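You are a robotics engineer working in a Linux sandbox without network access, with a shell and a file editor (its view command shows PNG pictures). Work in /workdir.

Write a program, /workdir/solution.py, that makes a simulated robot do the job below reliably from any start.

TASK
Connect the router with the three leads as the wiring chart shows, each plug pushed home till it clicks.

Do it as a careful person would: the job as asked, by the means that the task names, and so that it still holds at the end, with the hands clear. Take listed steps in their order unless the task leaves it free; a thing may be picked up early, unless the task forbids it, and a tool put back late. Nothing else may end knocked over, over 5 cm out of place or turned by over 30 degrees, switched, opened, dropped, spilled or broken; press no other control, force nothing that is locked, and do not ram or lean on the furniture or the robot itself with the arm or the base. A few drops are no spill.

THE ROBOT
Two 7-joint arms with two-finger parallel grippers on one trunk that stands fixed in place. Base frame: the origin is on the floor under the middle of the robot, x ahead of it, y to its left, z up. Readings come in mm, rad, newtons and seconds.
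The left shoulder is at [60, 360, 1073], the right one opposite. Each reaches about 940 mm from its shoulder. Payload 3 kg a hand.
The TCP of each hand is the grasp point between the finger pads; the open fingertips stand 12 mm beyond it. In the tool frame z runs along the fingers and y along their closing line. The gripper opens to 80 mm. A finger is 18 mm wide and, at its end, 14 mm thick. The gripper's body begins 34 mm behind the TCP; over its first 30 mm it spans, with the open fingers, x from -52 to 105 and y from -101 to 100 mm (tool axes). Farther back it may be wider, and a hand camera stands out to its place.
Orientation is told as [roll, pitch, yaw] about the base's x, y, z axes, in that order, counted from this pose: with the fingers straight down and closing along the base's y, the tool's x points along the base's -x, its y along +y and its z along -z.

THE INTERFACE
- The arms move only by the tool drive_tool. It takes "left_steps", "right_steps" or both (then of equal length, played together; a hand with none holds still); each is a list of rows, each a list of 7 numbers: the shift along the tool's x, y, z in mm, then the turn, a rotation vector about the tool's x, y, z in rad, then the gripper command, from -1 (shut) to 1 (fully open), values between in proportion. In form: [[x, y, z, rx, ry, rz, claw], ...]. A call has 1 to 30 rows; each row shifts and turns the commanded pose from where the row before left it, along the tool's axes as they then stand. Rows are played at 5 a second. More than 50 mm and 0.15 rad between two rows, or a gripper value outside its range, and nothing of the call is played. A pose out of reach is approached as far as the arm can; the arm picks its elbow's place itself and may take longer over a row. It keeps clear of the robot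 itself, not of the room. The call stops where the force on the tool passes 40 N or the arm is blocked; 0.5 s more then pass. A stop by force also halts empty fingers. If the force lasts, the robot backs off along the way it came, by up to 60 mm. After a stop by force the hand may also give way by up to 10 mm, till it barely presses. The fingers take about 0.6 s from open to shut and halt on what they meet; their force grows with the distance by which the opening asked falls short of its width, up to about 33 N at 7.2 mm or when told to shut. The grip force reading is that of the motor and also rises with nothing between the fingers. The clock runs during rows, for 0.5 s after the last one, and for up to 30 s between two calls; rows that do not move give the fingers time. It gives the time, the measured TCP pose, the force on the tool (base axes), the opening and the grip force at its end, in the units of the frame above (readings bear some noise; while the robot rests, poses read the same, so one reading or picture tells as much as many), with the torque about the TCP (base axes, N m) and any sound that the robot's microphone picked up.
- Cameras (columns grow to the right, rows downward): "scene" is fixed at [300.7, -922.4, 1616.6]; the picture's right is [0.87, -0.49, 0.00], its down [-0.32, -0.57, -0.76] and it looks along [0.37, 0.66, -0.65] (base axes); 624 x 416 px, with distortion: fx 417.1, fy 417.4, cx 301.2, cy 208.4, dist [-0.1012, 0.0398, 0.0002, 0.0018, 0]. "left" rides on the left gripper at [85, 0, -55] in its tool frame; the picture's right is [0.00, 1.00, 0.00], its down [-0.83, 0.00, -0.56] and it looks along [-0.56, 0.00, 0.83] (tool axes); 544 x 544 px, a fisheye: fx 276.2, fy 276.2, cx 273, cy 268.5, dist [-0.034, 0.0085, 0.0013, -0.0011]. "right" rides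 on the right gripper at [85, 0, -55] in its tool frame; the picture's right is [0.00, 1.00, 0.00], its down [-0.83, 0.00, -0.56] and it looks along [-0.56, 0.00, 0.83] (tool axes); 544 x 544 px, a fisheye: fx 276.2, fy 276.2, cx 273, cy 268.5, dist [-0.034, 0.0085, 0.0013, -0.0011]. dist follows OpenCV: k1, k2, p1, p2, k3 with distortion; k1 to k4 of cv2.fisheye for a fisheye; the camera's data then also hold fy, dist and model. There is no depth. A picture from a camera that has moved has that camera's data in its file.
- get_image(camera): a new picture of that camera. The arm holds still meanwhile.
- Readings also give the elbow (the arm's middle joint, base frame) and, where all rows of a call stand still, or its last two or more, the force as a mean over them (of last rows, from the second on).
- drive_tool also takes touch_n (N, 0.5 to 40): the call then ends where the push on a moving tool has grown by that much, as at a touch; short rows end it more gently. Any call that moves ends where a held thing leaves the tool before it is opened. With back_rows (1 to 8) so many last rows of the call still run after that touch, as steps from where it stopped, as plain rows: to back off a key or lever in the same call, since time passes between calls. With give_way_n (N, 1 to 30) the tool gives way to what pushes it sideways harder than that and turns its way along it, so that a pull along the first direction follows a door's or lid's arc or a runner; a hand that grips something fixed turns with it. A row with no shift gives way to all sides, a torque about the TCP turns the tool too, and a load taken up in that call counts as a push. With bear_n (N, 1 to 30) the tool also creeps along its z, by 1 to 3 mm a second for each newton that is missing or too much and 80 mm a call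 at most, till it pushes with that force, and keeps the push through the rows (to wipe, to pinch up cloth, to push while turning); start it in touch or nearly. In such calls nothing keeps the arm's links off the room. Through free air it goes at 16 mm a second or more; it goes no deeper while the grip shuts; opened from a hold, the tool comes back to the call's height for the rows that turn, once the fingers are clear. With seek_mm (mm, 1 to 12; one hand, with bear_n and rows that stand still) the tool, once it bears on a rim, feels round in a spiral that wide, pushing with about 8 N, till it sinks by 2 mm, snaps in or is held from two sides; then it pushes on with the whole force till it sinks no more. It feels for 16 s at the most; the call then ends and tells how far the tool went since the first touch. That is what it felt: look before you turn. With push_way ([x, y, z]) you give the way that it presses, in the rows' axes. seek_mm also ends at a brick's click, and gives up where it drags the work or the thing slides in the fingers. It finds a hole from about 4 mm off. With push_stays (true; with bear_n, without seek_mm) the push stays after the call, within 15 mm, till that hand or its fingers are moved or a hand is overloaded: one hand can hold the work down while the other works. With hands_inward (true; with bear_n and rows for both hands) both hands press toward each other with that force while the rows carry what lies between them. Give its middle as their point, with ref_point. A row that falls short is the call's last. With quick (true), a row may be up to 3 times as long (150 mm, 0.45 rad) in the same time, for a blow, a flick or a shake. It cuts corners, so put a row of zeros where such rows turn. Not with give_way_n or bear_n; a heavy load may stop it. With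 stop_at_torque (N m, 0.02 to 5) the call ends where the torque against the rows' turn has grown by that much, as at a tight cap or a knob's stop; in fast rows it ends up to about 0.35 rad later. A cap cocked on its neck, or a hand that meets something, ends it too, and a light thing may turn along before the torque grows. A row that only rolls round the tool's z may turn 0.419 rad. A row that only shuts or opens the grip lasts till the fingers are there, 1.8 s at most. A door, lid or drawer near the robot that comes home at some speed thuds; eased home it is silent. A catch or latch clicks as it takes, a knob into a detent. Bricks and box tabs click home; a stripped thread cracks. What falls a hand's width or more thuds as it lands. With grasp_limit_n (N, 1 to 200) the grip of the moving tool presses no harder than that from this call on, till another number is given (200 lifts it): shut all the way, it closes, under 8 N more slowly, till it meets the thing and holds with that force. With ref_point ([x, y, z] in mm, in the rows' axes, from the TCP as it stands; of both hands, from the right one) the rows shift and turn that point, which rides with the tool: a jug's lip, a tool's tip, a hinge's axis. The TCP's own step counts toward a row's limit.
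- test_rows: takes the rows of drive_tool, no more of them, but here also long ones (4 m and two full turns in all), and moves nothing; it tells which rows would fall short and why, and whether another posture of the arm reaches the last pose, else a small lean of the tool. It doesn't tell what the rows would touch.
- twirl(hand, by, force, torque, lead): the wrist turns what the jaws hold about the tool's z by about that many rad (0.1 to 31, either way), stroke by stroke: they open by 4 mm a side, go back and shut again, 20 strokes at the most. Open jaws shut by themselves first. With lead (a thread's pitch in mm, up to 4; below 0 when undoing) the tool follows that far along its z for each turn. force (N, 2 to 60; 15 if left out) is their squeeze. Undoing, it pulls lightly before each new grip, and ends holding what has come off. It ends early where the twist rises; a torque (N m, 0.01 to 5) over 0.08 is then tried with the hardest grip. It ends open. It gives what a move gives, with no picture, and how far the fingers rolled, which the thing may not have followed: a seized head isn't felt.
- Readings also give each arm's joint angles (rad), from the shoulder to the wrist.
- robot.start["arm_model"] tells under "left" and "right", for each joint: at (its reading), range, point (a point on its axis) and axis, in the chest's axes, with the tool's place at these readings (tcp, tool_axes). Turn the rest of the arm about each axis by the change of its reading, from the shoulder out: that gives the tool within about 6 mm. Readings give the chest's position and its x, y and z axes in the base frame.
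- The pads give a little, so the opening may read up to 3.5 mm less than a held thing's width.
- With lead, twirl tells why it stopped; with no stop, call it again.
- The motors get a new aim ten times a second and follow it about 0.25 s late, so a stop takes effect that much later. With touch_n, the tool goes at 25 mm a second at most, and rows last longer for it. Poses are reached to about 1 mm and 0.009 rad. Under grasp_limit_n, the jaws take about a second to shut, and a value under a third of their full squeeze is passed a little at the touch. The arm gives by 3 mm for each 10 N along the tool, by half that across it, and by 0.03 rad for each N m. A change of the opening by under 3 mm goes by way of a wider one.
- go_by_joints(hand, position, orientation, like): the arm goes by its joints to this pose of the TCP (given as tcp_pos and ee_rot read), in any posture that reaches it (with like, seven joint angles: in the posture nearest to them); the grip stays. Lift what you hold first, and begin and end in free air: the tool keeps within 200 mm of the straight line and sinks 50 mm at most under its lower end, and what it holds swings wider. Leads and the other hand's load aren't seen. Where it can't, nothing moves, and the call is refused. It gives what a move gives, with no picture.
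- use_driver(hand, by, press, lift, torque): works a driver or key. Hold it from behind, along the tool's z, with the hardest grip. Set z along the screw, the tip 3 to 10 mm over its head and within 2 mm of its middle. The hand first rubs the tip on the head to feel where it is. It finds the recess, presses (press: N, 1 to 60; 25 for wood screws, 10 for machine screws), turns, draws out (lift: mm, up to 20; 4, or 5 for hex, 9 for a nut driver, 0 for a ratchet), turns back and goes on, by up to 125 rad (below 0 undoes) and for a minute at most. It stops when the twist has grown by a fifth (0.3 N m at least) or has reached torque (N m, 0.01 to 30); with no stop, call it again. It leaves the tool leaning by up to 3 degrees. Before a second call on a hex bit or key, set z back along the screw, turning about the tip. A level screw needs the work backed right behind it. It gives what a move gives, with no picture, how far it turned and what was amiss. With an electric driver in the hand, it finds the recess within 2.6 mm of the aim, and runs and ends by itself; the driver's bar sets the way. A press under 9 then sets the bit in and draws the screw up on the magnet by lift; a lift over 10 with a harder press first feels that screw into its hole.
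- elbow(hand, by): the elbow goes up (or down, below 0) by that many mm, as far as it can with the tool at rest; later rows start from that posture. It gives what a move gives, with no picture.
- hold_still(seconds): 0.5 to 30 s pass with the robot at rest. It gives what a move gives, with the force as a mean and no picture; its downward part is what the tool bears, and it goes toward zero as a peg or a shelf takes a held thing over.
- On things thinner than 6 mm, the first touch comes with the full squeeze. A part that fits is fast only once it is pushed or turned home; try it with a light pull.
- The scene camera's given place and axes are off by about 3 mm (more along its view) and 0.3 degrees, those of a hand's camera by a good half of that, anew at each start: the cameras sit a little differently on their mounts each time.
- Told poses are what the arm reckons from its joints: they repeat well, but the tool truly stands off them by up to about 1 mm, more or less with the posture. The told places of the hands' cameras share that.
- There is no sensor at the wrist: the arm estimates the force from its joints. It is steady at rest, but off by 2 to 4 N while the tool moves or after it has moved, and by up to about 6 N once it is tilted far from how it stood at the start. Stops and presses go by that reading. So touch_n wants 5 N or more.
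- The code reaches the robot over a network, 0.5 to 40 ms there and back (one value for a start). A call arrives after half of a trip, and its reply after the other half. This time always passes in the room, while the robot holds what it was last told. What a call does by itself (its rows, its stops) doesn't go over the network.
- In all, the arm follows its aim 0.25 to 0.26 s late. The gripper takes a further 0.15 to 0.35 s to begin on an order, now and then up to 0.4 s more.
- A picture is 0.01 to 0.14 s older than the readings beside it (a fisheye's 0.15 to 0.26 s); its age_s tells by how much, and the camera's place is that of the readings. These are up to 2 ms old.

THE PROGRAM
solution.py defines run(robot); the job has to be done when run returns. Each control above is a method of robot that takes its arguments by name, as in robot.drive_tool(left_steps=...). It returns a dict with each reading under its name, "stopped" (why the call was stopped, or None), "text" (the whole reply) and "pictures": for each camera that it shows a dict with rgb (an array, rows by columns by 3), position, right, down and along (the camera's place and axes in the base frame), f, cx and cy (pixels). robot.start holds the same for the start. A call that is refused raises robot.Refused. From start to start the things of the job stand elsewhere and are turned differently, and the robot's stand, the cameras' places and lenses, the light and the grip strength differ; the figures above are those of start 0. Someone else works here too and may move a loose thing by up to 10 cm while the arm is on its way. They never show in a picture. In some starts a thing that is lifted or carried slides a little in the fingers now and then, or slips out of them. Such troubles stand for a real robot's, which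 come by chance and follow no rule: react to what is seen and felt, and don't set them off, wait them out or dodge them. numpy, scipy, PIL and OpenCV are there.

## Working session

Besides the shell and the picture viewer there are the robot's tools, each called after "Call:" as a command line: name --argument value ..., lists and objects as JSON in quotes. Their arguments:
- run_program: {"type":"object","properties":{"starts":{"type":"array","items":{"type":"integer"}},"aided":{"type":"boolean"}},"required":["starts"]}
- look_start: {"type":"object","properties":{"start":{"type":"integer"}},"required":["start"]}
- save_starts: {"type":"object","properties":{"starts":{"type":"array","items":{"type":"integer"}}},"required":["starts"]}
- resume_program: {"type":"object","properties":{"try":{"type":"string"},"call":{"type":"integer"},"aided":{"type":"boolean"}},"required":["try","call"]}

Start 0 reads:
time: 0.0
left_tcp_pos: [550.8, 129.3, 1133.3]
left_ee_rot: [0.0, 0.0, 0.0]
left_ft_force: [0.0, 0.0, 0.0]
left_moment: [0.0, 0.0, 0.0]
left_grip_width: 80.0
left_grip_force: 0.0
left_joint angles: [0.353, -0.054, 0.086, 1.972, 0.005, 1.223, 0.436]
left_elbow: [118.2, 330.8, 1393.0]
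right_tcp_pos: [483.3, -246.1, 1191.7]
right_ee_rot: [0.0, 0.0, 0.002]
right_ft_force: [0.0, 0.0, 0.0]
right_moment: [0.0, 0.0, 0.0]
right_grip_width: 80.0
right_grip_force: 0.1
right_joint angles: [0.094, -0.391, 0.141, 2.162, 0.054, 1.367, 0.213]
right_elbow: [14.1, -353.0, 1395.9]
chest position: [0.0, 0.1, 1073.0]
chest axes: [[1.0, 0.0004, 0.0], [-0.0004, 1.0, 0.0], [0.0, 0.0, 1.0]]
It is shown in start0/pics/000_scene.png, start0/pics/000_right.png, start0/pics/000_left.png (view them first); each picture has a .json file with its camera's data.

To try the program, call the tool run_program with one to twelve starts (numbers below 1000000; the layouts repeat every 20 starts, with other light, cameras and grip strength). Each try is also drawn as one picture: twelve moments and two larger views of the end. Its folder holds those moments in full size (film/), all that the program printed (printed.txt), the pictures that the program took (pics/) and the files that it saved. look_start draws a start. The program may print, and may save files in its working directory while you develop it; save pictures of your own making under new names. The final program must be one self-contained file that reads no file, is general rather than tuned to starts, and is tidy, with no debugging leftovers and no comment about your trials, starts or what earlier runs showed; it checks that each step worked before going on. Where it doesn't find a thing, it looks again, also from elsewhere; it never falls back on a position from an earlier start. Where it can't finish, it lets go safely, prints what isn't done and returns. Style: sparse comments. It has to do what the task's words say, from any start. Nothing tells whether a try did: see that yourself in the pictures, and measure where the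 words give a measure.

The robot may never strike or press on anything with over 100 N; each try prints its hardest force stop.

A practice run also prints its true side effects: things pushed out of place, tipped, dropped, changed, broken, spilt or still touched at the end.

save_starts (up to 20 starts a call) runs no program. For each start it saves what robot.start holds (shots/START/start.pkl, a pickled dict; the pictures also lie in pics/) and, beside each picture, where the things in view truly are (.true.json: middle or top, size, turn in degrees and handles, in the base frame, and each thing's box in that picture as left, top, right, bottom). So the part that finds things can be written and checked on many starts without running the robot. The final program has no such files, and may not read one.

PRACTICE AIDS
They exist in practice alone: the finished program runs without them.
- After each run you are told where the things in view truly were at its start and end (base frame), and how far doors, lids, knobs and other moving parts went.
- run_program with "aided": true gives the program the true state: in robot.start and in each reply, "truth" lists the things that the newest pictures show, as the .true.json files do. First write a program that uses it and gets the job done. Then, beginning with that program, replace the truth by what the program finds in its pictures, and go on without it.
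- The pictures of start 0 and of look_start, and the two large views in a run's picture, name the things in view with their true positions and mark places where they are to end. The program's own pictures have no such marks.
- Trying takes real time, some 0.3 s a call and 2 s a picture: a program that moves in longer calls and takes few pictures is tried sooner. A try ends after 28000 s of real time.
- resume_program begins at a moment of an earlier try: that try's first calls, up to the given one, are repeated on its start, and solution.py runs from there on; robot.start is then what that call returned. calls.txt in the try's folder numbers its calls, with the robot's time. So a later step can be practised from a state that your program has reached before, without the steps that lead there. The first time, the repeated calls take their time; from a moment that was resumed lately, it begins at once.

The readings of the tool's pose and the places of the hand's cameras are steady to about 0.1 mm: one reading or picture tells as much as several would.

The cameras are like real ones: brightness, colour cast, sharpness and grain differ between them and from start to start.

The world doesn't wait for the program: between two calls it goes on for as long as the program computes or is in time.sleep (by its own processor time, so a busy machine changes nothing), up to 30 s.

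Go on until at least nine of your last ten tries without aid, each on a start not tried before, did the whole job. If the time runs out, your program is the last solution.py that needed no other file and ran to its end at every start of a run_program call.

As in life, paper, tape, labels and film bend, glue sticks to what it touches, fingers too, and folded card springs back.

```bash
cd /workdir; ls -laR . | head -50; for f in start0/pics/*.json; do echo $f; cat $f; echo; done; nproc; free -g; python3 -c "import cv2, scipy, numpy; print(cv2.__version__, scipy.__version__, numpy.__version__)"
```

```text
.:
total 16
drwxr-xr-x  4 agent agent 4096 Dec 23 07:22 .
drwxr-xr-x 22 root  root  4096 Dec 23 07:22 ..
drwxr-xr-x  2 agent agent 4096 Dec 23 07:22 pics
drwxr-xr-x  3 agent agent 4096 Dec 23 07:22 start0

./pics:
total 8
drwxr-xr-x 2 agent agent 4096 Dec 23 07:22 .
drwxr-xr-x 4 agent agent 4096 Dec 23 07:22 ..

./start0:
total 12
drwxr-xr-x 3 agent agent 4096 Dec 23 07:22 .
drwxr-xr-x 4 agent agent 4096 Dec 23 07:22 ..
drwxr-xr-x 2 agent agent 4096 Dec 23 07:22 pics

./start0/pics:
total 1224
drwxr-xr-x 2 agent agent   4096 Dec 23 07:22 .
drwxr-xr-x 3 agent agent   4096 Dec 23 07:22 ..
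-rw-r--r-- 1 agent agent    270 Jan  1  1970 000_left.json
-rw-r--r-- 1 agent agent 438837 Jan  1  1970 000_left.png
-rw-r--r-- 1 agent agent    268 Jan  1  1970 000_right.json
-rw-r--r-- 1 agent agent 420159 Jan  1  1970 000_right.png
-rw-r--r-- 1 agent agent    273 Jan  1  1970 000_scene.json
-rw-r--r-- 1 agent agent 365360 Jan  1  1970 000_scene.png
start0/pics/000_left.json
{"position": [465.4, 128.5, 1188.1], "right": [0.0001, 1.0, -0.0007], "down": [0.8268, 0.0003, 0.5624], "along": [0.5624, -0.0006, -0.8268], "f": 276.2, "cx": 273.0, "cy": 268.5, "fy": 276.2, "dist": [-0.034, 0.0085, 0.0013, -0.0011], "model": "fisheye", "age_s": 0.234}
start0/pics/000_right.json
{"position": [397.6, -246.1, 1246.6], "right": [-0.0006, 1.0, -0.0004], "down": [0.8271, 0.0006, 0.5621], "along": [0.5621, 0.0, -0.8272], "f": 276.2, "cx": 273.0, "cy": 268.5, "fy": 276.2, "dist": [-0.034, 0.0085, 0.0013, -0.0011], "model": "fisheye", "age_s": 0.257}
start0/pics/000_scene.json
{"position": [300.7, -922.4, 1616.6], "right": [0.871, -0.4914, 0.0], "down": [-0.3217, -0.5703, -0.7558], "along": [0.3714, 0.6583, -0.6548], "f": 417.1, "cx": 301.2, "cy": 208.4, "fy": 417.4, "dist": [-0.1012, 0.0398, 0.0002, 0.0018, 0], "model": "radial", "age_s": 0.03}
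2
               total        used        free      shared  buff/cache   available
Mem:               3           0           3           0           0           3
Swap:              0           0           0
4.12.0 1.16.1 2.3.5
```

View /workdir/start0/pics/000_scene.png

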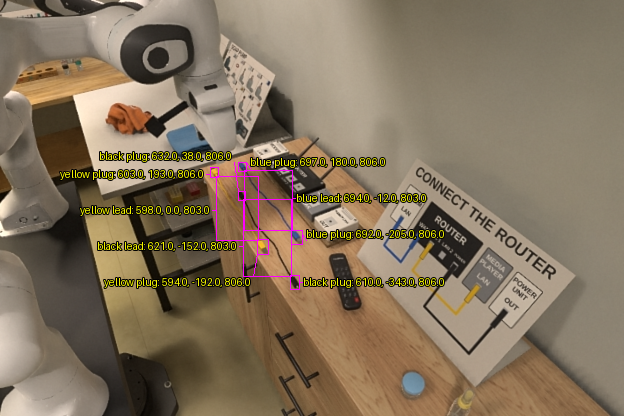

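View /workdir/start0/pics/000_right.png

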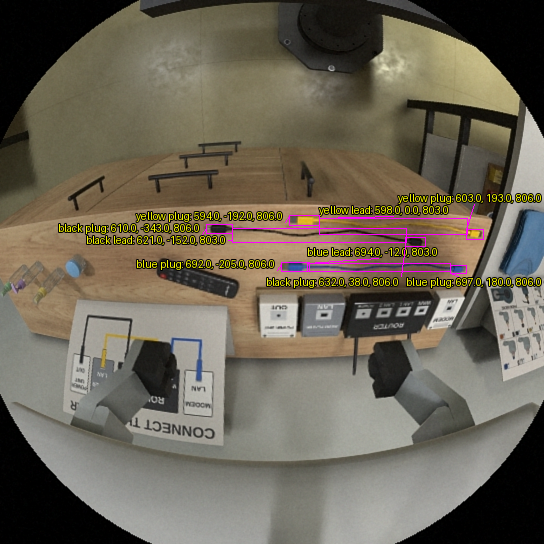

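View /workdir/start0/pics/000_left.png

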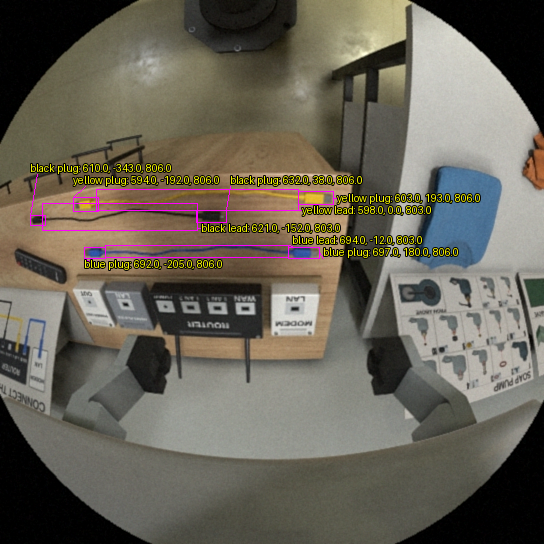

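Call:
save_starts --starts '[0,1,2,3,4,5,6,7,8,9,10,11,12,13,14,15,16,17,18,19]'

```text
shots/0: start.pkl, pics/000_scene.true.json, pics/000_right.true.json, pics/000_left.true.json
shots/1: start.pkl, pics/000_scene.true.json, pics/000_right.true.json, pics/000_left.true.json
shots/2: start.pkl, pics/000_scene.true.json, pics/000_right.true.json, pics/000_left.true.json
shots/3: start.pkl, pics/000_scene.true.json, pics/000_right.true.json, pics/000_left.true.json
shots/4: start.pkl, pics/000_scene.true.json, pics/000_right.true.json, pics/000_left.true.json
shots/5: start.pkl, pics/000_scene.true.json, pics/000_right.true.json, pics/000_left.true.json
shots/6: start.pkl, pics/000_scene.true.json, pics/000_right.true.json, pics/000_left.true.json
shots/7: start.pkl, pics/000_scene.true.json, pics/000_right.true.json, pics/000_left.true.json
shots/8: start.pkl, pics/000_scene.true.json, pics/000_right.true.json, pics/000_left.true.json
shots/9: start.pkl, pics/000_scene.true.json, pics/000_right.true.json, pics/000_left.true.json
shots/10: start.pkl, pics/000_scene.true.json, pics/000_right.true.json, pics/000_left.true.json
shots/11: start.pkl, pics/000_scene.true.json, pics/000_right.true.json, pics/000_left.true.json
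shots/12: start.pkl, pics/000_scene.true.json, pics/000_right.true.json, pics/000_left.true.json
shots/13: start.pkl, pics/000_scene.true.json, pics/000_right.true.json, pics/000_left.true.json
shots/14: start.pkl, pics/000_scene.true.json, pics/000_right.true.json, pics/000_left.true.json
shots/15: start.pkl, pics/000_scene.true.json, pics/000_right.true.json, pics/000_left.true.json
shots/16: start.pkl, pics/000_scene.true.json, pics/000_right.true.json, pics/000_left.true.json
shots/17: start.pkl, pics/000_scene.true.json, pics/000_right.true.json, pics/000_left.true.json
shots/18: start.pkl, pics/000_scene.true.json, pics/000_right.true.json, pics/000_left.true.json
shots/19: start.pkl, pics/000_scene.true.json, pics/000_right.true.json, pics/000_left.true.json
```

```bash
cd /workdir; ls shots/0 shots/0/pics; cat shots/0/pics/000_scene.true.json; echo; cat shots/0/pics/000_left.true.json; python3 -c "
import pickle
d=pickle.load(open('shots/0/start.pkl','rb'))
for k,v in d.items():
    if k=='pictures':
        for c,p in v.items(): print(c,{a:(b if a!='rgb' else b.shape) for a,b in p.items()})
    else: print(k,repr(v))
"
```

```text
shots/0:
pics
start.pkl

shots/0/pics:
000_left.json
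000_left.png
000_left.true.json
000_right.json
000_right.png
000_right.true.json
000_scene.json
000_scene.png
000_scene.true.json
{"time_s": 0.0, "things": [{"name": "blue lead", "centre": [694.0, -12.0, 803.0], "corners": [[697.0, 157.0, 806.0], [692.0, -181.0, 806.0], [692.0, -181.0, 806.0], [697.0, 157.0, 806.0]], "top_z": 806.0, "box": [244, 170, 292, 230]}, {"name": "blue plug", "centre": [697.0, 180.0, 806.0], "size": [15.0, 13.0, 51.0], "yaw": -1.0, "tilt": 90, "foot_top_z": [800.0, 813.0], "box": [238, 162, 246, 171]}, {"name": "blue plug", "centre": [692.0, -205.0, 806.0], "size": [15.0, 13.0, 51.0], "yaw": 179.0, "tilt": 90, "foot_top_z": [800.0, 813.0], "box": [291, 230, 302, 244]}, {"name": "yellow lead", "centre": [598.0, 0.0, 803.0], "corners": [[602.0, 169.0, 806.0], [594.0, -168.0, 806.0], [594.0, -168.0, 806.0], [602.0, 169.0, 806.0]], "top_z": 806.0, "box": [216, 176, 258, 240]}, {"name": "yellow plug", "centre": [603.0, 193.0, 806.0], "size": [15.0, 13.0, 51.0], "yaw": -1.0, "tilt": 90, "foot_top_z": [800.0, 813.0], "box": [210, 167, 218, 177]}, {"name": "yellow plug", "centre": [594.0, -192.0, 806.0], "size": [15.0, 13.0, 51.0], "yaw": 179.0, "tilt": 90, "foot_top_z": [800.0, 813.0], "box": [257, 239, 268, 254]}, {"name": "black lead", "centre": [621.0, -152.0, 803.0], "corners": [[611.0, -321.0, 806.0], [611.0, -321.0, 806.0], [631.0, 16.0, 806.0], [631.0, 16.0, 806.0]], "top_z": 806.0, "box": [243, 199, 291, 276]}, {"name": "black plug", "centre": [632.0, 38.0, 806.0], "size": [13.0, 13.0, 48.0], "yaw": -3.0, "tilt": 90, "foot_top_z": [800.0, 813.0], "box": [238, 191, 245, 200]}, {"name": "black plug", "centre": [610.0, -343.0, 806.0], "size": [13.0, 13.0, 48.0], "yaw": 177.0, "tilt": 90, "foot_top_z": [800.0, 813.0], "box": [290, 275, 299, 289]}]}
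{"time_s": 0.0, "things": [{"name": "blue lead", "centre": [694.0, -12.0, 803.0], "corners": [[697.0, 157.0, 806.0], [692.0, -181.0, 806.0], [692.0, -181.0, 806.0], [697.0, 157.0, 806.0]], "top_z": 806.0, "box": [105, 245, 288, 257]}, {"name": "blue plug", "centre": [697.0, 180.0, 806.0], "size": [15.0, 13.0, 51.0], "yaw": -1.0, "tilt": 90, "foot_top_z": [800.0, 813.0], "box": [288, 247, 319, 258]}, {"name": "blue plug", "centre": [692.0, -205.0, 806.0], "size": [15.0, 13.0, 51.0], "yaw": 179.0, "tilt": 90, "foot_top_z": [800.0, 813.0], "box": [84, 247, 105, 258]}, {"name": "yellow lead", "centre": [598.0, 0.0, 803.0], "corners": [[602.0, 169.0, 806.0], [594.0, -168.0, 806.0], [594.0, -168.0, 806.0], [602.0, 169.0, 806.0]], "top_z": 806.0, "box": [96, 189, 298, 210]}, {"name": "yellow plug", "centre": [603.0, 193.0, 806.0], "size": [15.0, 13.0, 51.0], "yaw": -1.0, "tilt": 90, "foot_top_z": [800.0, 813.0], "box": [298, 191, 333, 204]}, {"name": "yellow plug", "centre": [594.0, -192.0, 806.0], "size": [15.0, 13.0, 51.0], "yaw": 179.0, "tilt": 90, "foot_top_z": [800.0, 813.0], "box": [73, 197, 98, 211]}, {"name": "black lead", "centre": [621.0, -152.0, 803.0], "corners": [[611.0, -321.0, 806.0], [611.0, -321.0, 806.0], [631.0, 16.0, 806.0], [631.0, 16.0, 806.0]], "top_z": 806.0, "box": [42, 203, 197, 230]}, {"name": "black plug", "centre": [632.0, 38.0, 806.0], "size": [13.0, 13.0, 48.0], "yaw": -3.0, "tilt": 90, "foot_top_z": [800.0, 813.0], "box": [196, 210, 226, 222]}, {"name": "black plug", "centre": [610.0, -343.0, 806.0], "size": [13.0, 13.0, 48.0], "yaw": 177.0, "tilt": 90, "foot_top_z": [800.0, 813.0], "box": [30, 215, 45, 225]}]}stopped None
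text 'time: 0.0\nleft_tcp_pos: [550.8, 129.3, 1133.3]\nleft_ee_rot: [0.0, 0.0, 0.0]\nleft_ft_force: [0.0, 0.0, 0.0]\nleft_moment: [0.0, 0.0, 0.0]\nleft_grip_width: 80.0\nleft_grip_force: 0.0\nleft_joint angles: [0.353, -0.054, 0.086, 1.972, 0.005, 1.223, 0.436]\nleft_elbow: [118.2, 330.8, 1393.0]\nright_tcp_pos: [483.3, -246.1, 1191.7]\nright_ee_rot: [0.0, 0.0, 0.002]\nright_ft_force: [0.0, 0.0, 0.0]\nright_moment: [0.0, 0.0, 0.0]\nright_grip_width: 80.0\nright_grip_force: 0.1\nright_joint angles: [0.094, -0.391, 0.141, 2.162, 0.054, 1.367, 0.213]\nright_elbow: [14.1, -353.0, 1395.9]\nchest position: [0.0, 0.1, 1073.0]\nchest axes: [[1.0, 0.0004, 0.0], [-0.0004, 1.0, 0.0], [0.0, 0.0, 1.0]]'
time 0.0
left_tcp_pos [550.8, 129.3, 1133.3]
left_ee_rot [0.0, 0.0, 0.0]
left_ft_force [0.0, 0.0, 0.0]
left_moment [0.0, 0.0, 0.0]
left_grip_width 80.0
left_grip_force 0.0
left_joint angles [0.353, -0.054, 0.086, 1.972, 0.005, 1.223, 0.436]
left_elbow [118.2, 330.8, 1393.0]
right_tcp_pos [483.3, -246.1, 1191.7]
right_ee_rot [0.0, 0.0, 0.002]
right_ft_force [0.0, 0.0, 0.0]
right_moment [0.0, 0.0, 0.0]
right_grip_width 80.0
right_grip_force 0.1
right_joint angles [0.094, -0.391, 0.141, 2.162, 0.054, 1.367, 0.213]
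right_elbow [14.1, -353.0, 1395.9]
chest position [0.0, 0.1, 1073.0]
chest axes [[1.0, 0.0004, 0.0], [-0.0004, 1.0, 0.0], [0.0, 0.0, 1.0]]
scene {'position': array([ 300.7, -922.4, 1616.6]), 'right': array([ 0.871 , -0.4914,  0.    ]), 'down': array([-0.3217, -0.5703, -0.7558]), 'along': array([ 0.3714,  0.6583, -0.6548]), 'f': 417.1, 'cx': 301.2, 'cy': 208.4, 'fy': 417.4, 'dist': array([-0.1012,  0.0398,  0.0002,  0.0018,  0.    ]), 'model': 'radial', 'age_s': 0.03, 'rgb': (416, 624, 3)}
right {'position': array([ 397.6, -246.1, 1246.6]), 'right': array([-6.e-04,  1.e+00, -4.e-04]), 'down': array([8.271e-01, 6.000e-04, 5.621e-01]), 'along': array([ 0.5621,  0.    , -0.8272]), 'f': 276.2, 'cx': 273.0, 'cy': 268.5, 'fy': 276.2, 'dist': array([-0.034 ,  0.0085,  0.0013, -0.0011]), 'model': 'fisheye', 'age_s': 0.257, 'rgb': (544, 544, 3)}
left {'position': array([ 465.4,  128.5, 1188.1]), 'right': array([ 1.e-04,  1.e+00, -7.e-04]), 'down': array([8.268e-01, 3.000e-04, 5.624e-01]), 'along': array([ 5.624e-01, -6.000e-04, -8.268e-01]), 'f': 276.2, 'cx': 273.0, 'cy': 268.5, 'fy': 276.2, 'dist': array([-0.034 ,  0.0085,  0.0013, -0.0011]), 'model': 'fisheye', 'age_s': 0.234, 'rgb': (544, 544, 3)}
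arm_model {'left': {'at': [0.35273, -0.05463, 0.08535, 1.9717, 0.00524, 1.22348, 0.43616], 'range': [[-2.86234, 2.86234], [-1.72788, 1.72788], [-2.86234, 2.86234], [0.10472, 3.03687], [-2.86234, 2.86234], [-0.57596, 3.12414], [-3.64774, 2.07694]], 'point': [[60.0, 360.0, 0.0], [60.0, 360.0, 0.0], [43.8, 366.0, 315.5], [118.4, 331.0, 320.0], [471.0, 166.2, 267.2], [471.0, 166.2, 267.2], [550.8, 128.9, 160.3]], 'axis': [[0.0, 0.0, -1.0], [0.3455, 0.9384, 0.0], [0.0513, -0.0189, -0.9985], [0.4241, 0.9056, 0.0047], [-0.8525, 0.3975, 0.3395], [0.4225, 0.9064, -0.0003], [-0.0007, 0.0007, 1.0]], 'slides': [False, False, False, False, False, False, False], 'tcp': [550.9, 128.9, 60.3], 'tool_axes': [[-1.0, 0.0, -0.0007], [0.0, 1.0, -0.0007], [0.0007, -0.0007, -1.0]]}, 'right': {'at': [0.09442, -0.3906, 0.14067, 2.16316, 0.05445, 1.36589, 0.21293], 'range': [[-2.86234, 2.86234], [-1.72788, 1.72788], [-2.86234, 2.86234], [0.10472, 3.03687], [-2.86234, 2.86234], [-0.57596, 3.12414], [-3.64774, 2.07694]], 'point': [[60.0, -360.0, 0.0], [60.0, -360.0, 0.0], [-59.8, -371.3, 292.2], [14.3, -352.7, 323.3], [397.2, -265.1, 325.8], [397.2, -265.1, 325.8], [483.2, -246.5, 218.8]], 'axis': [[0.0, 0.0, 1.0], [-0.0943, 0.9955, 0.0], [-0.379, -0.0359, 0.9247], [-0.2224, 0.9735, -0.0534], [0.9568, 0.2075, -0.2035], [-0.2119, 0.9773, -0.0001], [0.0, -0.0002, -1.0]], 'slides': [False, False, False, False, False, False, False], 'tcp': [483.2, -246.5, 118.8], 'tool_axes': [[-1.0, -0.0006, 0.0], [-0.0006, 1.0, -0.0002], [0.0, -0.0002, -1.0]]}}
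```

```bash
cd /workdir; mkdir -p v; python3 -c "
import pickle, numpy as np, cv2, json
for cam in ['scene','right','left']:
  for g in range(0,20,10):
    ims=[]
    for s in range(g,g+10):
        d=pickle.load(open(f'shots/{s}/start.pkl','rb'))
        im=d['pictures'][cam]['rgb'][:,:,::-1].copy()
        cv2.putText(im,str(s),(5,25),0,0.9,(0,0,255),2)
        ims.append(im)
    ims+= [ims[0]*0]*2
    cv2.imwrite(f'v/{cam}{g}.jpg',np.vstack([np.hstack(ims[i:i+3]) for i in range(0,12,3)]),[1,92])
for s in range(20):
    d=pickle.load(open(f'shots/{s}/start.pkl','rb'))
    print(s,d['left_tcp_pos'],d['right_tcp_pos'],d['chest position'],d['pictures']['scene']['position'])
    t={}
    for c in ['scene','left','right']:
        for th in json.load(open(f'shots/{s}/pics/000_{c}.true.json'))['things']:
            if 'lead' not in th['name']: t[(th['name'],tuple(th['centre']))]=th.get('yaw')
    print('   ',[(k[0].split()[0],k[1],v) for k,v in t.items()])
"
```

```text
0 [550.8, 129.3, 1133.3] [483.3, -246.1, 1191.7] [0.0, 0.1, 1073.0] [ 300.7 -922.4 1616.6]
    [('blue', (697.0, 180.0, 806.0), -1.0), ('blue', (692.0, -205.0, 806.0), 179.0), ('yellow', (603.0, 193.0, 806.0), -1.0), ('yellow', (594.0, -192.0, 806.0), 179.0), ('black', (632.0, 38.0, 806.0), -3.0), ('black', (610.0, -343.0, 806.0), 177.0)]
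1 [509.4, 163.7, 1093.7] [492.9, -324.7, 1118.8] [-0.3, 0.2, 1073.0] [ 303.6 -214.6 1898.6]
    [('blue', (601.0, 186.0, 806.0), 12.0), ('blue', (708.0, -181.0, 806.0), -171.0), ('yellow', (667.0, 189.0, 806.0), -7.0), ('yellow', (666.0, -194.0, 806.0), -172.0), ('black', (630.0, 101.0, 807.0), -17.0), ('black', (646.0, -269.0, 806.0), -161.0), ('remote', (720.0, -400.0, 809.0), 160.0)]
2 [612.7, 215.5, 1114.2] [428.9, -298.5, 1164.2] [0.1, 0.1, 1072.9] [ 199.9 -907.8 1555.4]
    [('blue', (719.0, 167.0, 806.0), -3.0), ('blue', (698.0, -218.0, 806.0), 177.0), ('yellow', (633.0, 191.0, 806.0), 4.0), ('yellow', (659.0, -193.0, 806.0), -176.0), ('black', (606.0, 45.0, 806.0), 0.0), ('black', (604.0, -336.0, 806.0), 180.0)]
3 [489.7, 173.2, 1105.7] [552.9, -238.6, 1140.4] [0.1, 0.0, 1073.0] [ 249.8 -882.4 1532.1]
    [('blue', (717.0, 257.0, 806.0), -2.0), ('blue', (706.0, -128.0, 806.0), 178.0), ('yellow', (647.0, 227.0, 806.0), 1.0), ('yellow', (655.0, -158.0, 806.0), -179.0), ('black', (624.0, 135.0, 806.0), -1.0), ('black', (615.0, -247.0, 806.0), 179.0), ('remote', (720.0, -350.0, 809.0), 160.0)]
4 [551.3, 166.8, 1098.0] [531.7, -248.2, 1102.8] [-0.1, 0.1, 1073.1] [ 112.1  496.3 1294.7]
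    [('blue', (702.0, 190.0, 806.0), 3.0), ('blue', (732.0, -194.0, 806.0), -171.0), ('yellow', (641.0, 190.0, 806.0), 0.0), ('yellow', (700.0, -186.0, 806.0), -159.0), ('black', (614.0, 53.0, 806.0), 3.0), ('black', (631.0, -329.0, 806.0), -177.0), ('remote', (720.0, -400.0, 809.0), 160.0)]
5 [633.3, 249.0, 1126.9] [572.0, -255.6, 1125.8] [0.2, -0.1, 1073.2] [ 130.7  623.8 1239.1]
    [('blue', (709.0, 236.0, 806.0), 0.0), ('blue', (709.0, -149.0, 806.0), 180.0), ('yellow', (633.0, 279.0, 806.0), 6.0), ('yellow', (676.0, -104.0, 806.0), -174.0), ('black', (599.0, 174.0, 806.0), 3.0), ('black', (619.0, -207.0, 806.0), -177.0), ('remote', (720.0, -300.0, 809.0), 160.0), ('wiring', (878.0, -478.0, 933.0), -90.0)]
6 [581.1, 163.7, 1117.0] [495.8, -225.1, 1136.6] [0.1, 0.0, 1073.1] [  415.1 -1020.8  1531. ]
    [('blue', (672.0, 207.0, 806.0), 6.0), ('blue', (714.0, -176.0, 806.0), -174.0), ('yellow', (609.0, 181.0, 806.0), 9.0), ('yellow', (672.0, -199.0, 806.0), -170.0), ('black', (582.0, 78.0, 806.0), 18.0), ('black', (634.0, -299.0, 806.0), -178.0), ('remote', (720.0, -400.0, 809.0), 160.0)]
7 [608.7, 181.8, 1149.9] [467.4, -322.7, 1180.2] [-0.0, -0.2, 1072.9] [  359.2 -1090.3  1472.9]
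    [('blue', (654.0, 148.0, 806.0), 2.0), ('blue', (666.0, -236.0, 806.0), -178.0), ('yellow', (597.0, 127.0, 806.0), 5.0), ('yellow', (630.0, -256.0, 806.0), -175.0), ('black', (566.0, 7.0, 806.0), 1.0), ('black', (573.0, -375.0, 806.0), -179.0), ('remote', (670.0, -450.0, 809.0), 160.0)]
8 [613.0, 153.6, 1173.8] [575.4, -339.9, 1175.0] [-0.1, 0.0, 1072.9] [  244.5 -1102.6  1153.8]
    [('blue', (692.0, 144.0, 806.0), 3.0), ('blue', (711.0, -241.0, 806.0), -177.0), ('yellow', (637.0, 185.0, 806.0), 4.0), ('yellow', (666.0, -199.0, 806.0), -176.0), ('black', (605.0, 172.0, 806.0), -2.0), ('black', (594.0, -209.0, 806.0), 178.0), ('remote', (720.0, -400.0, 809.0), 160.0)]
9 [418.1, 579.2, 1096.3] [574.1, -355.1, 1088.1] [0.0, -0.1, 1073.1] [ -261.2 -1062.3  1800.3]
    [('blue', (669.0, 89.0, 806.0), -3.0), ('blue', (651.0, -296.0, 806.0), 177.0), ('yellow', (622.0, 119.0, 806.0), -5.0), ('yellow', (586.0, -264.0, 806.0), 175.0), ('black', (582.0, 20.0, 806.0), -4.0), ('black', (558.0, -360.0, 806.0), 176.0), ('remote', (670.0, -450.0, 809.0), 160.0), ('folded', (602.0, 458.0, 771.0), -89.0), ('folded', (605.0, 463.0, 750.0), -91.0), ('wiring', (828.0, -642.0, 933.0), -89.0)]
10 [616.3, 259.4, 1178.3] [501.0, -203.5, 1111.4] [0.1, -0.0, 1073.1] [  59.1  532.3 1154.2]
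    [('blue', (721.0, 211.0, 806.0), -1.0), ('blue', (711.0, -174.0, 806.0), 179.0), ('yellow', (675.0, 177.0, 806.0), 1.0), ('yellow', (680.0, -208.0, 806.0), -179.0), ('black', (595.0, 83.0, 806.0), 2.0), ('black', (606.0, -298.0, 806.0), -178.0), ('remote', (720.0, -350.0, 809.0), 160.0)]
11 [510.3, 177.6, 1189.5] [473.2, -243.8, 1109.0] [0.0, 0.0, 1072.9] [  -49.7 -1506.6  1837.1]
    [('blue', (594.0, 242.0, 806.0), 19.0), ('blue', (698.0, -123.0, 806.0), -179.0), ('yellow', (674.0, 258.0, 806.0), -13.0), ('yellow', (647.0, -123.0, 806.0), -171.0), ('black', (601.0, 164.0, 806.0), 2.0), ('black', (614.0, -217.0, 806.0), -178.0), ('remote', (720.0, -350.0, 809.0), 160.0)]
12 [560.0, 122.4, 1112.7] [450.7, -287.5, 1100.7] [-0.1, 0.0, 1073.1] [  415.6 -1000.   1538.9]
    [('blue', (717.0, 204.0, 806.0), 0.0), ('blue', (718.0, -181.0, 806.0), -180.0), ('yellow', (671.0, 177.0, 806.0), -5.0), ('yellow', (640.0, -207.0, 806.0), 175.0), ('black', (594.0, 75.0, 806.0), 5.0), ('black', (627.0, -305.0, 806.0), -175.0), ('remote', (720.0, -400.0, 809.0), 160.0)]
13 [560.1, 275.5, 1091.9] [609.0, -247.9, 1123.5] [-0.0, -0.2, 1073.1] [  84.4 -752.5 1530.8]
    [('blue', (715.0, 230.0, 806.0), 0.0), ('blue', (718.0, -155.0, 806.0), -180.0), ('yellow', (620.0, 221.0, 806.0), 4.0), ('yellow', (650.0, -163.0, 806.0), -176.0), ('black', (593.0, 149.0, 806.0), 1.0), ('black', (600.0, -232.0, 806.0), -179.0), ('remote', (720.0, -350.0, 809.0), 160.0), ('folded', (652.0, 559.0, 771.0), -89.0), ('wiring', (884.0, -505.0, 933.0), -90.0)]
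14 [490.2, 160.6, 1137.6] [550.7, -263.6, 1153.7] [-0.3, -0.1, 1073.0] [ 329.6 -940.9 1505.3]
    [('blue', (714.0, 252.0, 806.0), 0.0), ('blue', (716.0, -133.0, 806.0), -180.0), ('yellow', (653.0, 226.0, 806.0), 0.0), ('yellow', (653.0, -159.0, 806.0), -180.0), ('black', (611.0, 197.0, 806.0), -2.0), ('black', (597.0, -184.0, 806.0), 178.0), ('remote', (720.0, -350.0, 809.0), 160.0)]
15 [626.5, 287.3, 1131.6] [638.6, -212.5, 1194.3] [-0.0, 0.1, 1073.0] [ 189.8  677.6 1225. ]
    [('blue', (704.0, 301.0, 806.0), 2.0), ('blue', (719.0, -83.0, 806.0), -178.0), ('yellow', (618.0, 283.0, 806.0), 5.0), ('yellow', (650.0, -100.0, 806.0), -175.0), ('black', (607.0, 167.0, 806.0), 3.0), ('black', (626.0, -214.0, 806.0), -177.0), ('remote', (720.0, -300.0, 809.0), 160.0)]
16 [494.0, 175.0, 1106.5] [534.7, -220.4, 1171.7] [-0.2, 0.0, 1072.9] [  67.6  546.8 1227. ]
    [('blue', (684.0, 256.0, 806.0), 5.0), ('blue', (716.0, -128.0, 806.0), -175.0), ('yellow', (640.0, 232.0, 806.0), 1.0), ('yellow', (645.0, -153.0, 806.0), -179.0), ('black', (609.0, 100.0, 806.0), -3.0), ('black', (592.0, -281.0, 806.0), 177.0), ('remote', (720.0, -350.0, 809.0), 160.0)]
17 [546.9, 295.1, 1103.9] [529.3, -174.3, 1143.2] [0.1, -0.0, 1073.0] [ 219.8  764.7 1199.5]
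    [('blue', (721.0, 355.0, 806.0), -6.0), ('blue', (684.0, -29.0, 806.0), 174.0), ('yellow', (596.0, 337.0, 806.0), 7.0), ('yellow', (578.0, -40.0, 806.0), 160.0), ('black', (642.0, 269.0, 806.0), 1.0), ('black', (648.0, -112.0, 806.0), 179.0), ('remote', (720.0, -250.0, 809.0), 160.0)]
18 [641.2, 277.1, 1189.4] [520.7, -164.5, 1166.7] [-0.2, 0.1, 1072.9] [-113.  -996.3 1627.8]
    [('blue', (708.0, 260.0, 806.0), -1.0), ('blue', (704.0, -125.0, 806.0), 179.0), ('yellow', (669.0, 259.0, 806.0), -1.0), ('yellow', (661.0, -126.0, 806.0), 179.0), ('black', (602.0, 138.0, 806.0), -1.0), ('black', (598.0, -243.0, 806.0), 179.0), ('remote', (720.0, -300.0, 809.0), 160.0)]
19 [576.0, 259.7, 1191.3] [592.2, -243.5, 1119.4] [0.2, 0.1, 1073.0] [  235.4 -1001.7  1294.6]
    [('blue', (710.0, 224.0, 806.0), 1.0), ('blue', (716.0, -161.0, 806.0), -179.0), ('yellow', (654.0, 223.0, 806.0), -1.0), ('yellow', (650.0, -162.0, 806.0), 179.0), ('black', (623.0, 206.0, 806.0), -2.0), ('black', (613.0, -175.0, 806.0), 178.0), ('remote', (720.0, -350.0, 809.0), 160.0)]
```

View /workdir/v/scene0.jpg

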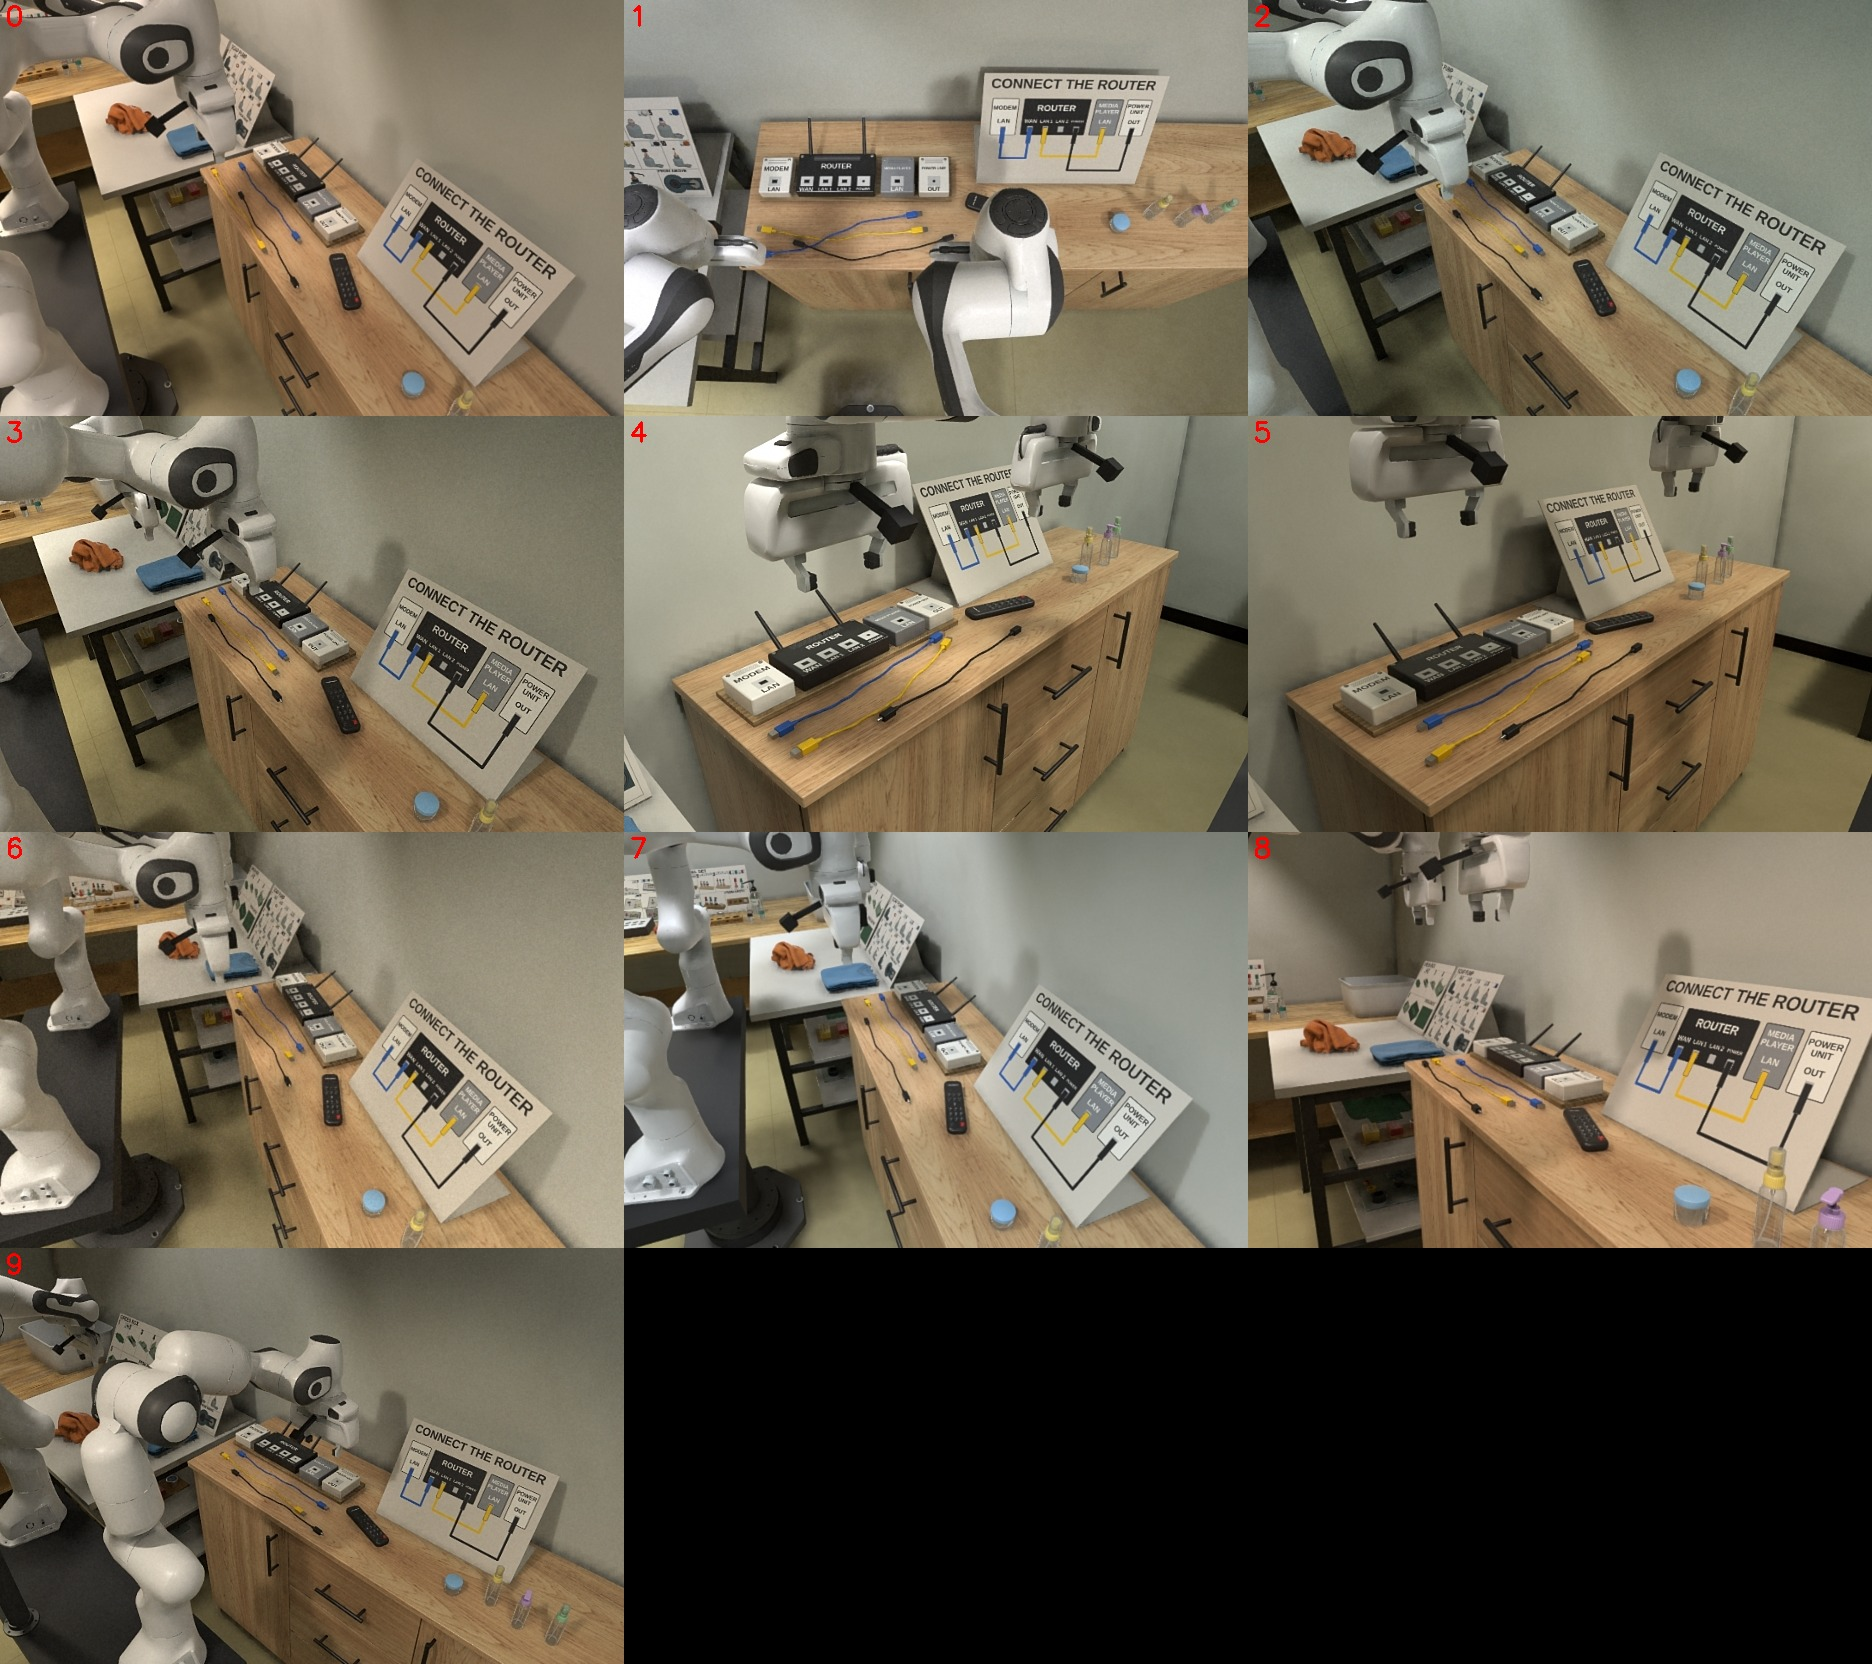

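View /workdir/v/scene10.jpg

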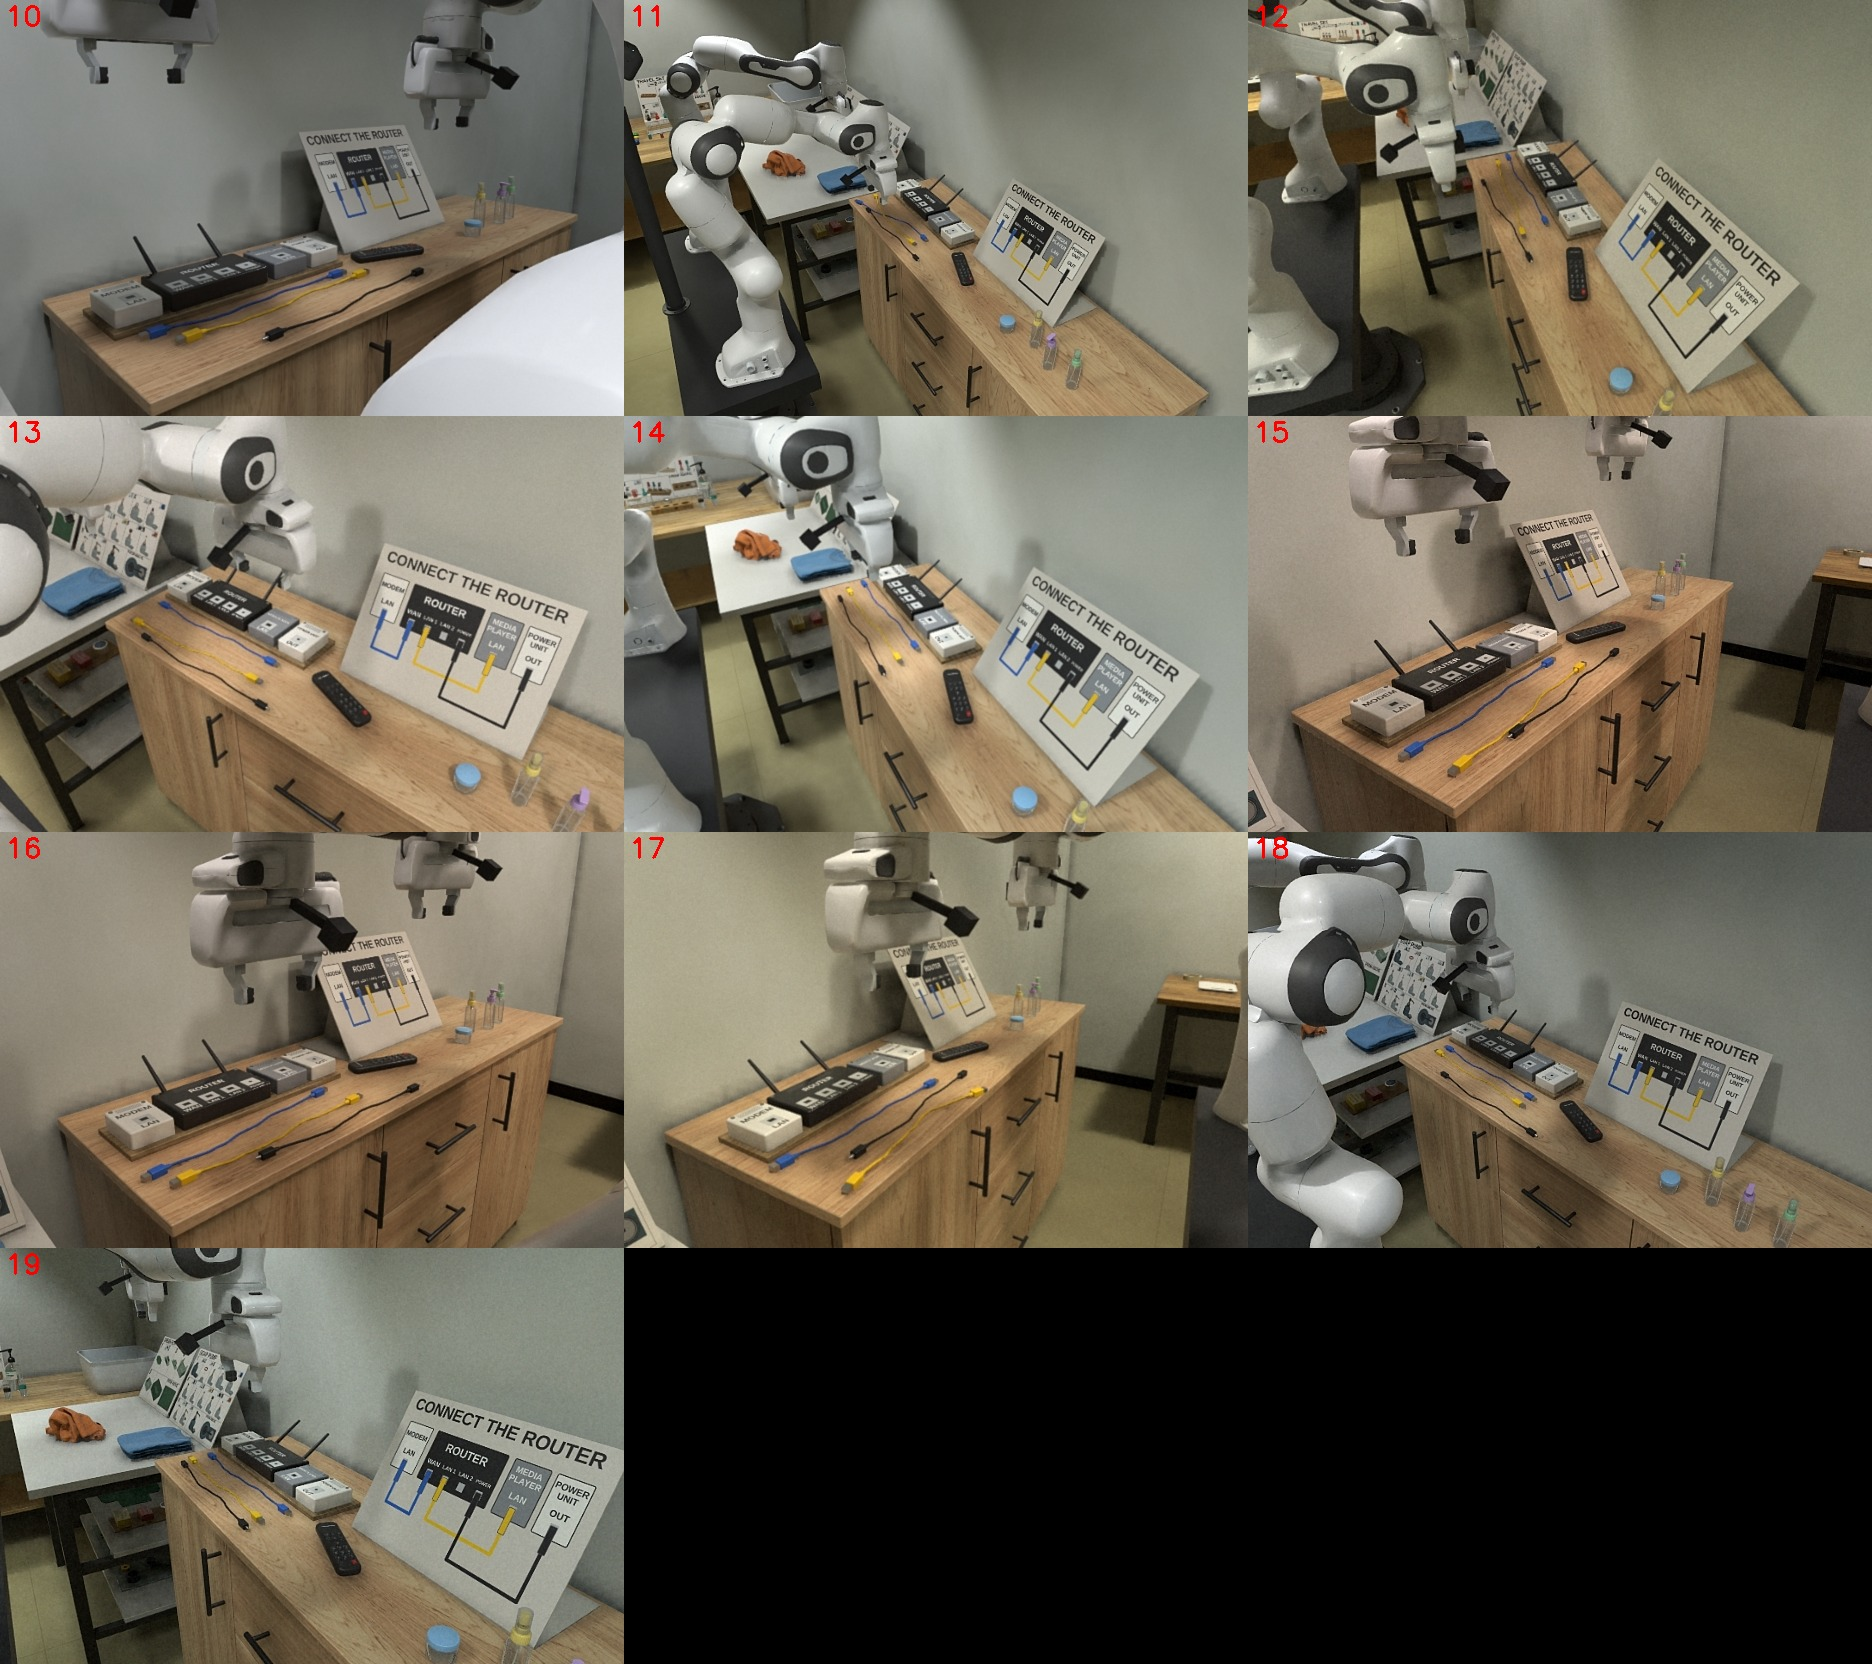

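```bash
cd /workdir; cat > lib0.py <<'EOF'
import numpy as np, cv2, pickle
from scipy.spatial.transform import Rotation as Rot
R0 = np.diag([-1.0, 1.0, -1.0])
def rot(v): return Rot.from_rotvec(np.asarray(v, float)).as_matrix()
def Rx(d): return rot([np.radians(d),0,0])
def Ry(d): return rot([0,np.radians(d),0])
def Rz(d): return rot([0,0,np.radians(d)])
class Bot:
    def __init__(s, robot):
        s.r = robot; s.last = robot.start; s.claw = {'left':1.0,'right':1.0}; s.n=0
        s.state = dict(robot.start)
    def upd(s, rep):
        s.last = rep; s.state.update(rep); return rep
    def pose(s, h):
        return np.array(s.state[h+'_tcp_pos'],float), Rot.from_euler('xyz', s.state[h+'_ee_rot']).as_matrix() @ R0
    def rows(s, h, p, R, step=40, turn=0.12, claw=None, frm=None):
        p0, Ra = frm or s.pose(h)
        if claw is not None: s.claw[h]=claw
        rv = Rot.from_matrix(Ra.T @ R).as_rotvec()
        n = int(max(1, np.ceil(np.linalg.norm(p-p0)/step), np.ceil(np.linalg.norm(rv)/turn)))
        out=[]
        for i in range(n):
            Ri = Ra @ rot(rv*i/n)
            out.append([float(x) for x in [*(Ri.T @ (p-p0)/n), *(rv/n), s.claw[h]]])
        return out
    def move(s, h, p, R, step=40, turn=0.12, claw=None, **kw):
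        rows = s.rows(h, np.asarray(p,float), R, step, turn, claw)
        for i in range(0,len(rows),30):
            rep = s.upd(s.r.drive_tool(**{h+'_steps':rows[i:i+30]}, **kw))
            if rep['stopped']: print('STOP', rep['stopped']); break
        q,Q = s.pose(h)
        print(h,'move err', np.round(q-p,1), np.round(np.degrees(Rot.from_matrix(Q@R.T).as_rotvec()),2), 'F', s.state[h+'_ft_force'], 'w', s.state[h+'_grip_width'], 'q', s.state[h+'_joint angles'])
        return rep
    def pic(s, cam, name):
        rep = s.r.get_image(camera=cam)
        p = rep['pictures'][cam]
        pickle.dump({'pic':p,'state':{k:v for k,v in s.state.items() if k not in('pictures','arm_model')}}, open(f'{name}.pkl','wb'))
        return p
EOF
cat lib0.py > solution.py; cat >> solution.py <<'EOF'
def run(robot):
    b = Bot(robot)
    r = b.move('right', [520,-330,1100], R0)
    print(r.keys(), list(r.get('pictures',{}).keys())); print(r['text'])
    b.move('left', [760,150,1000], Ry(20)@R0)
    r=robot.get_image(camera='left'); print(r.keys()); print(r['text'])
    b.pic('left','a0')
    b.move('left', [760,180,900], Ry(10)@R0); b.pic('left','a1')
    b.move('left', [760,70,900], Ry(10)@R0); b.pic('left','a2')
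    b.move('left', [760,0,900], Ry(10)@R0); b.pic('left','a3')
    b.move('left', [760,-120,900], Ry(10)@R0); b.pic('left','a4')
    b.move('left', [700,180,850], R0); b.pic('left','a5')
    b.move('left', [640,190,850], R0); b.pic('left','a6')
    b.move('left', [650,40,850], R0); b.pic('left','a7')
    b.move('left', [600,100,1000], R0)
    b.move('right', [600,-520,1000], Ry(-30)@R0); b.pic('right','a8')
    b.move('right', [560,-330,1000], R0)
    b.move('right', [560,-200,950], Rx(50)@Rz(90)@R0); b.pic('right','a9'); b.pic('scene','a10')
EOF
```

```text
(no output)
```

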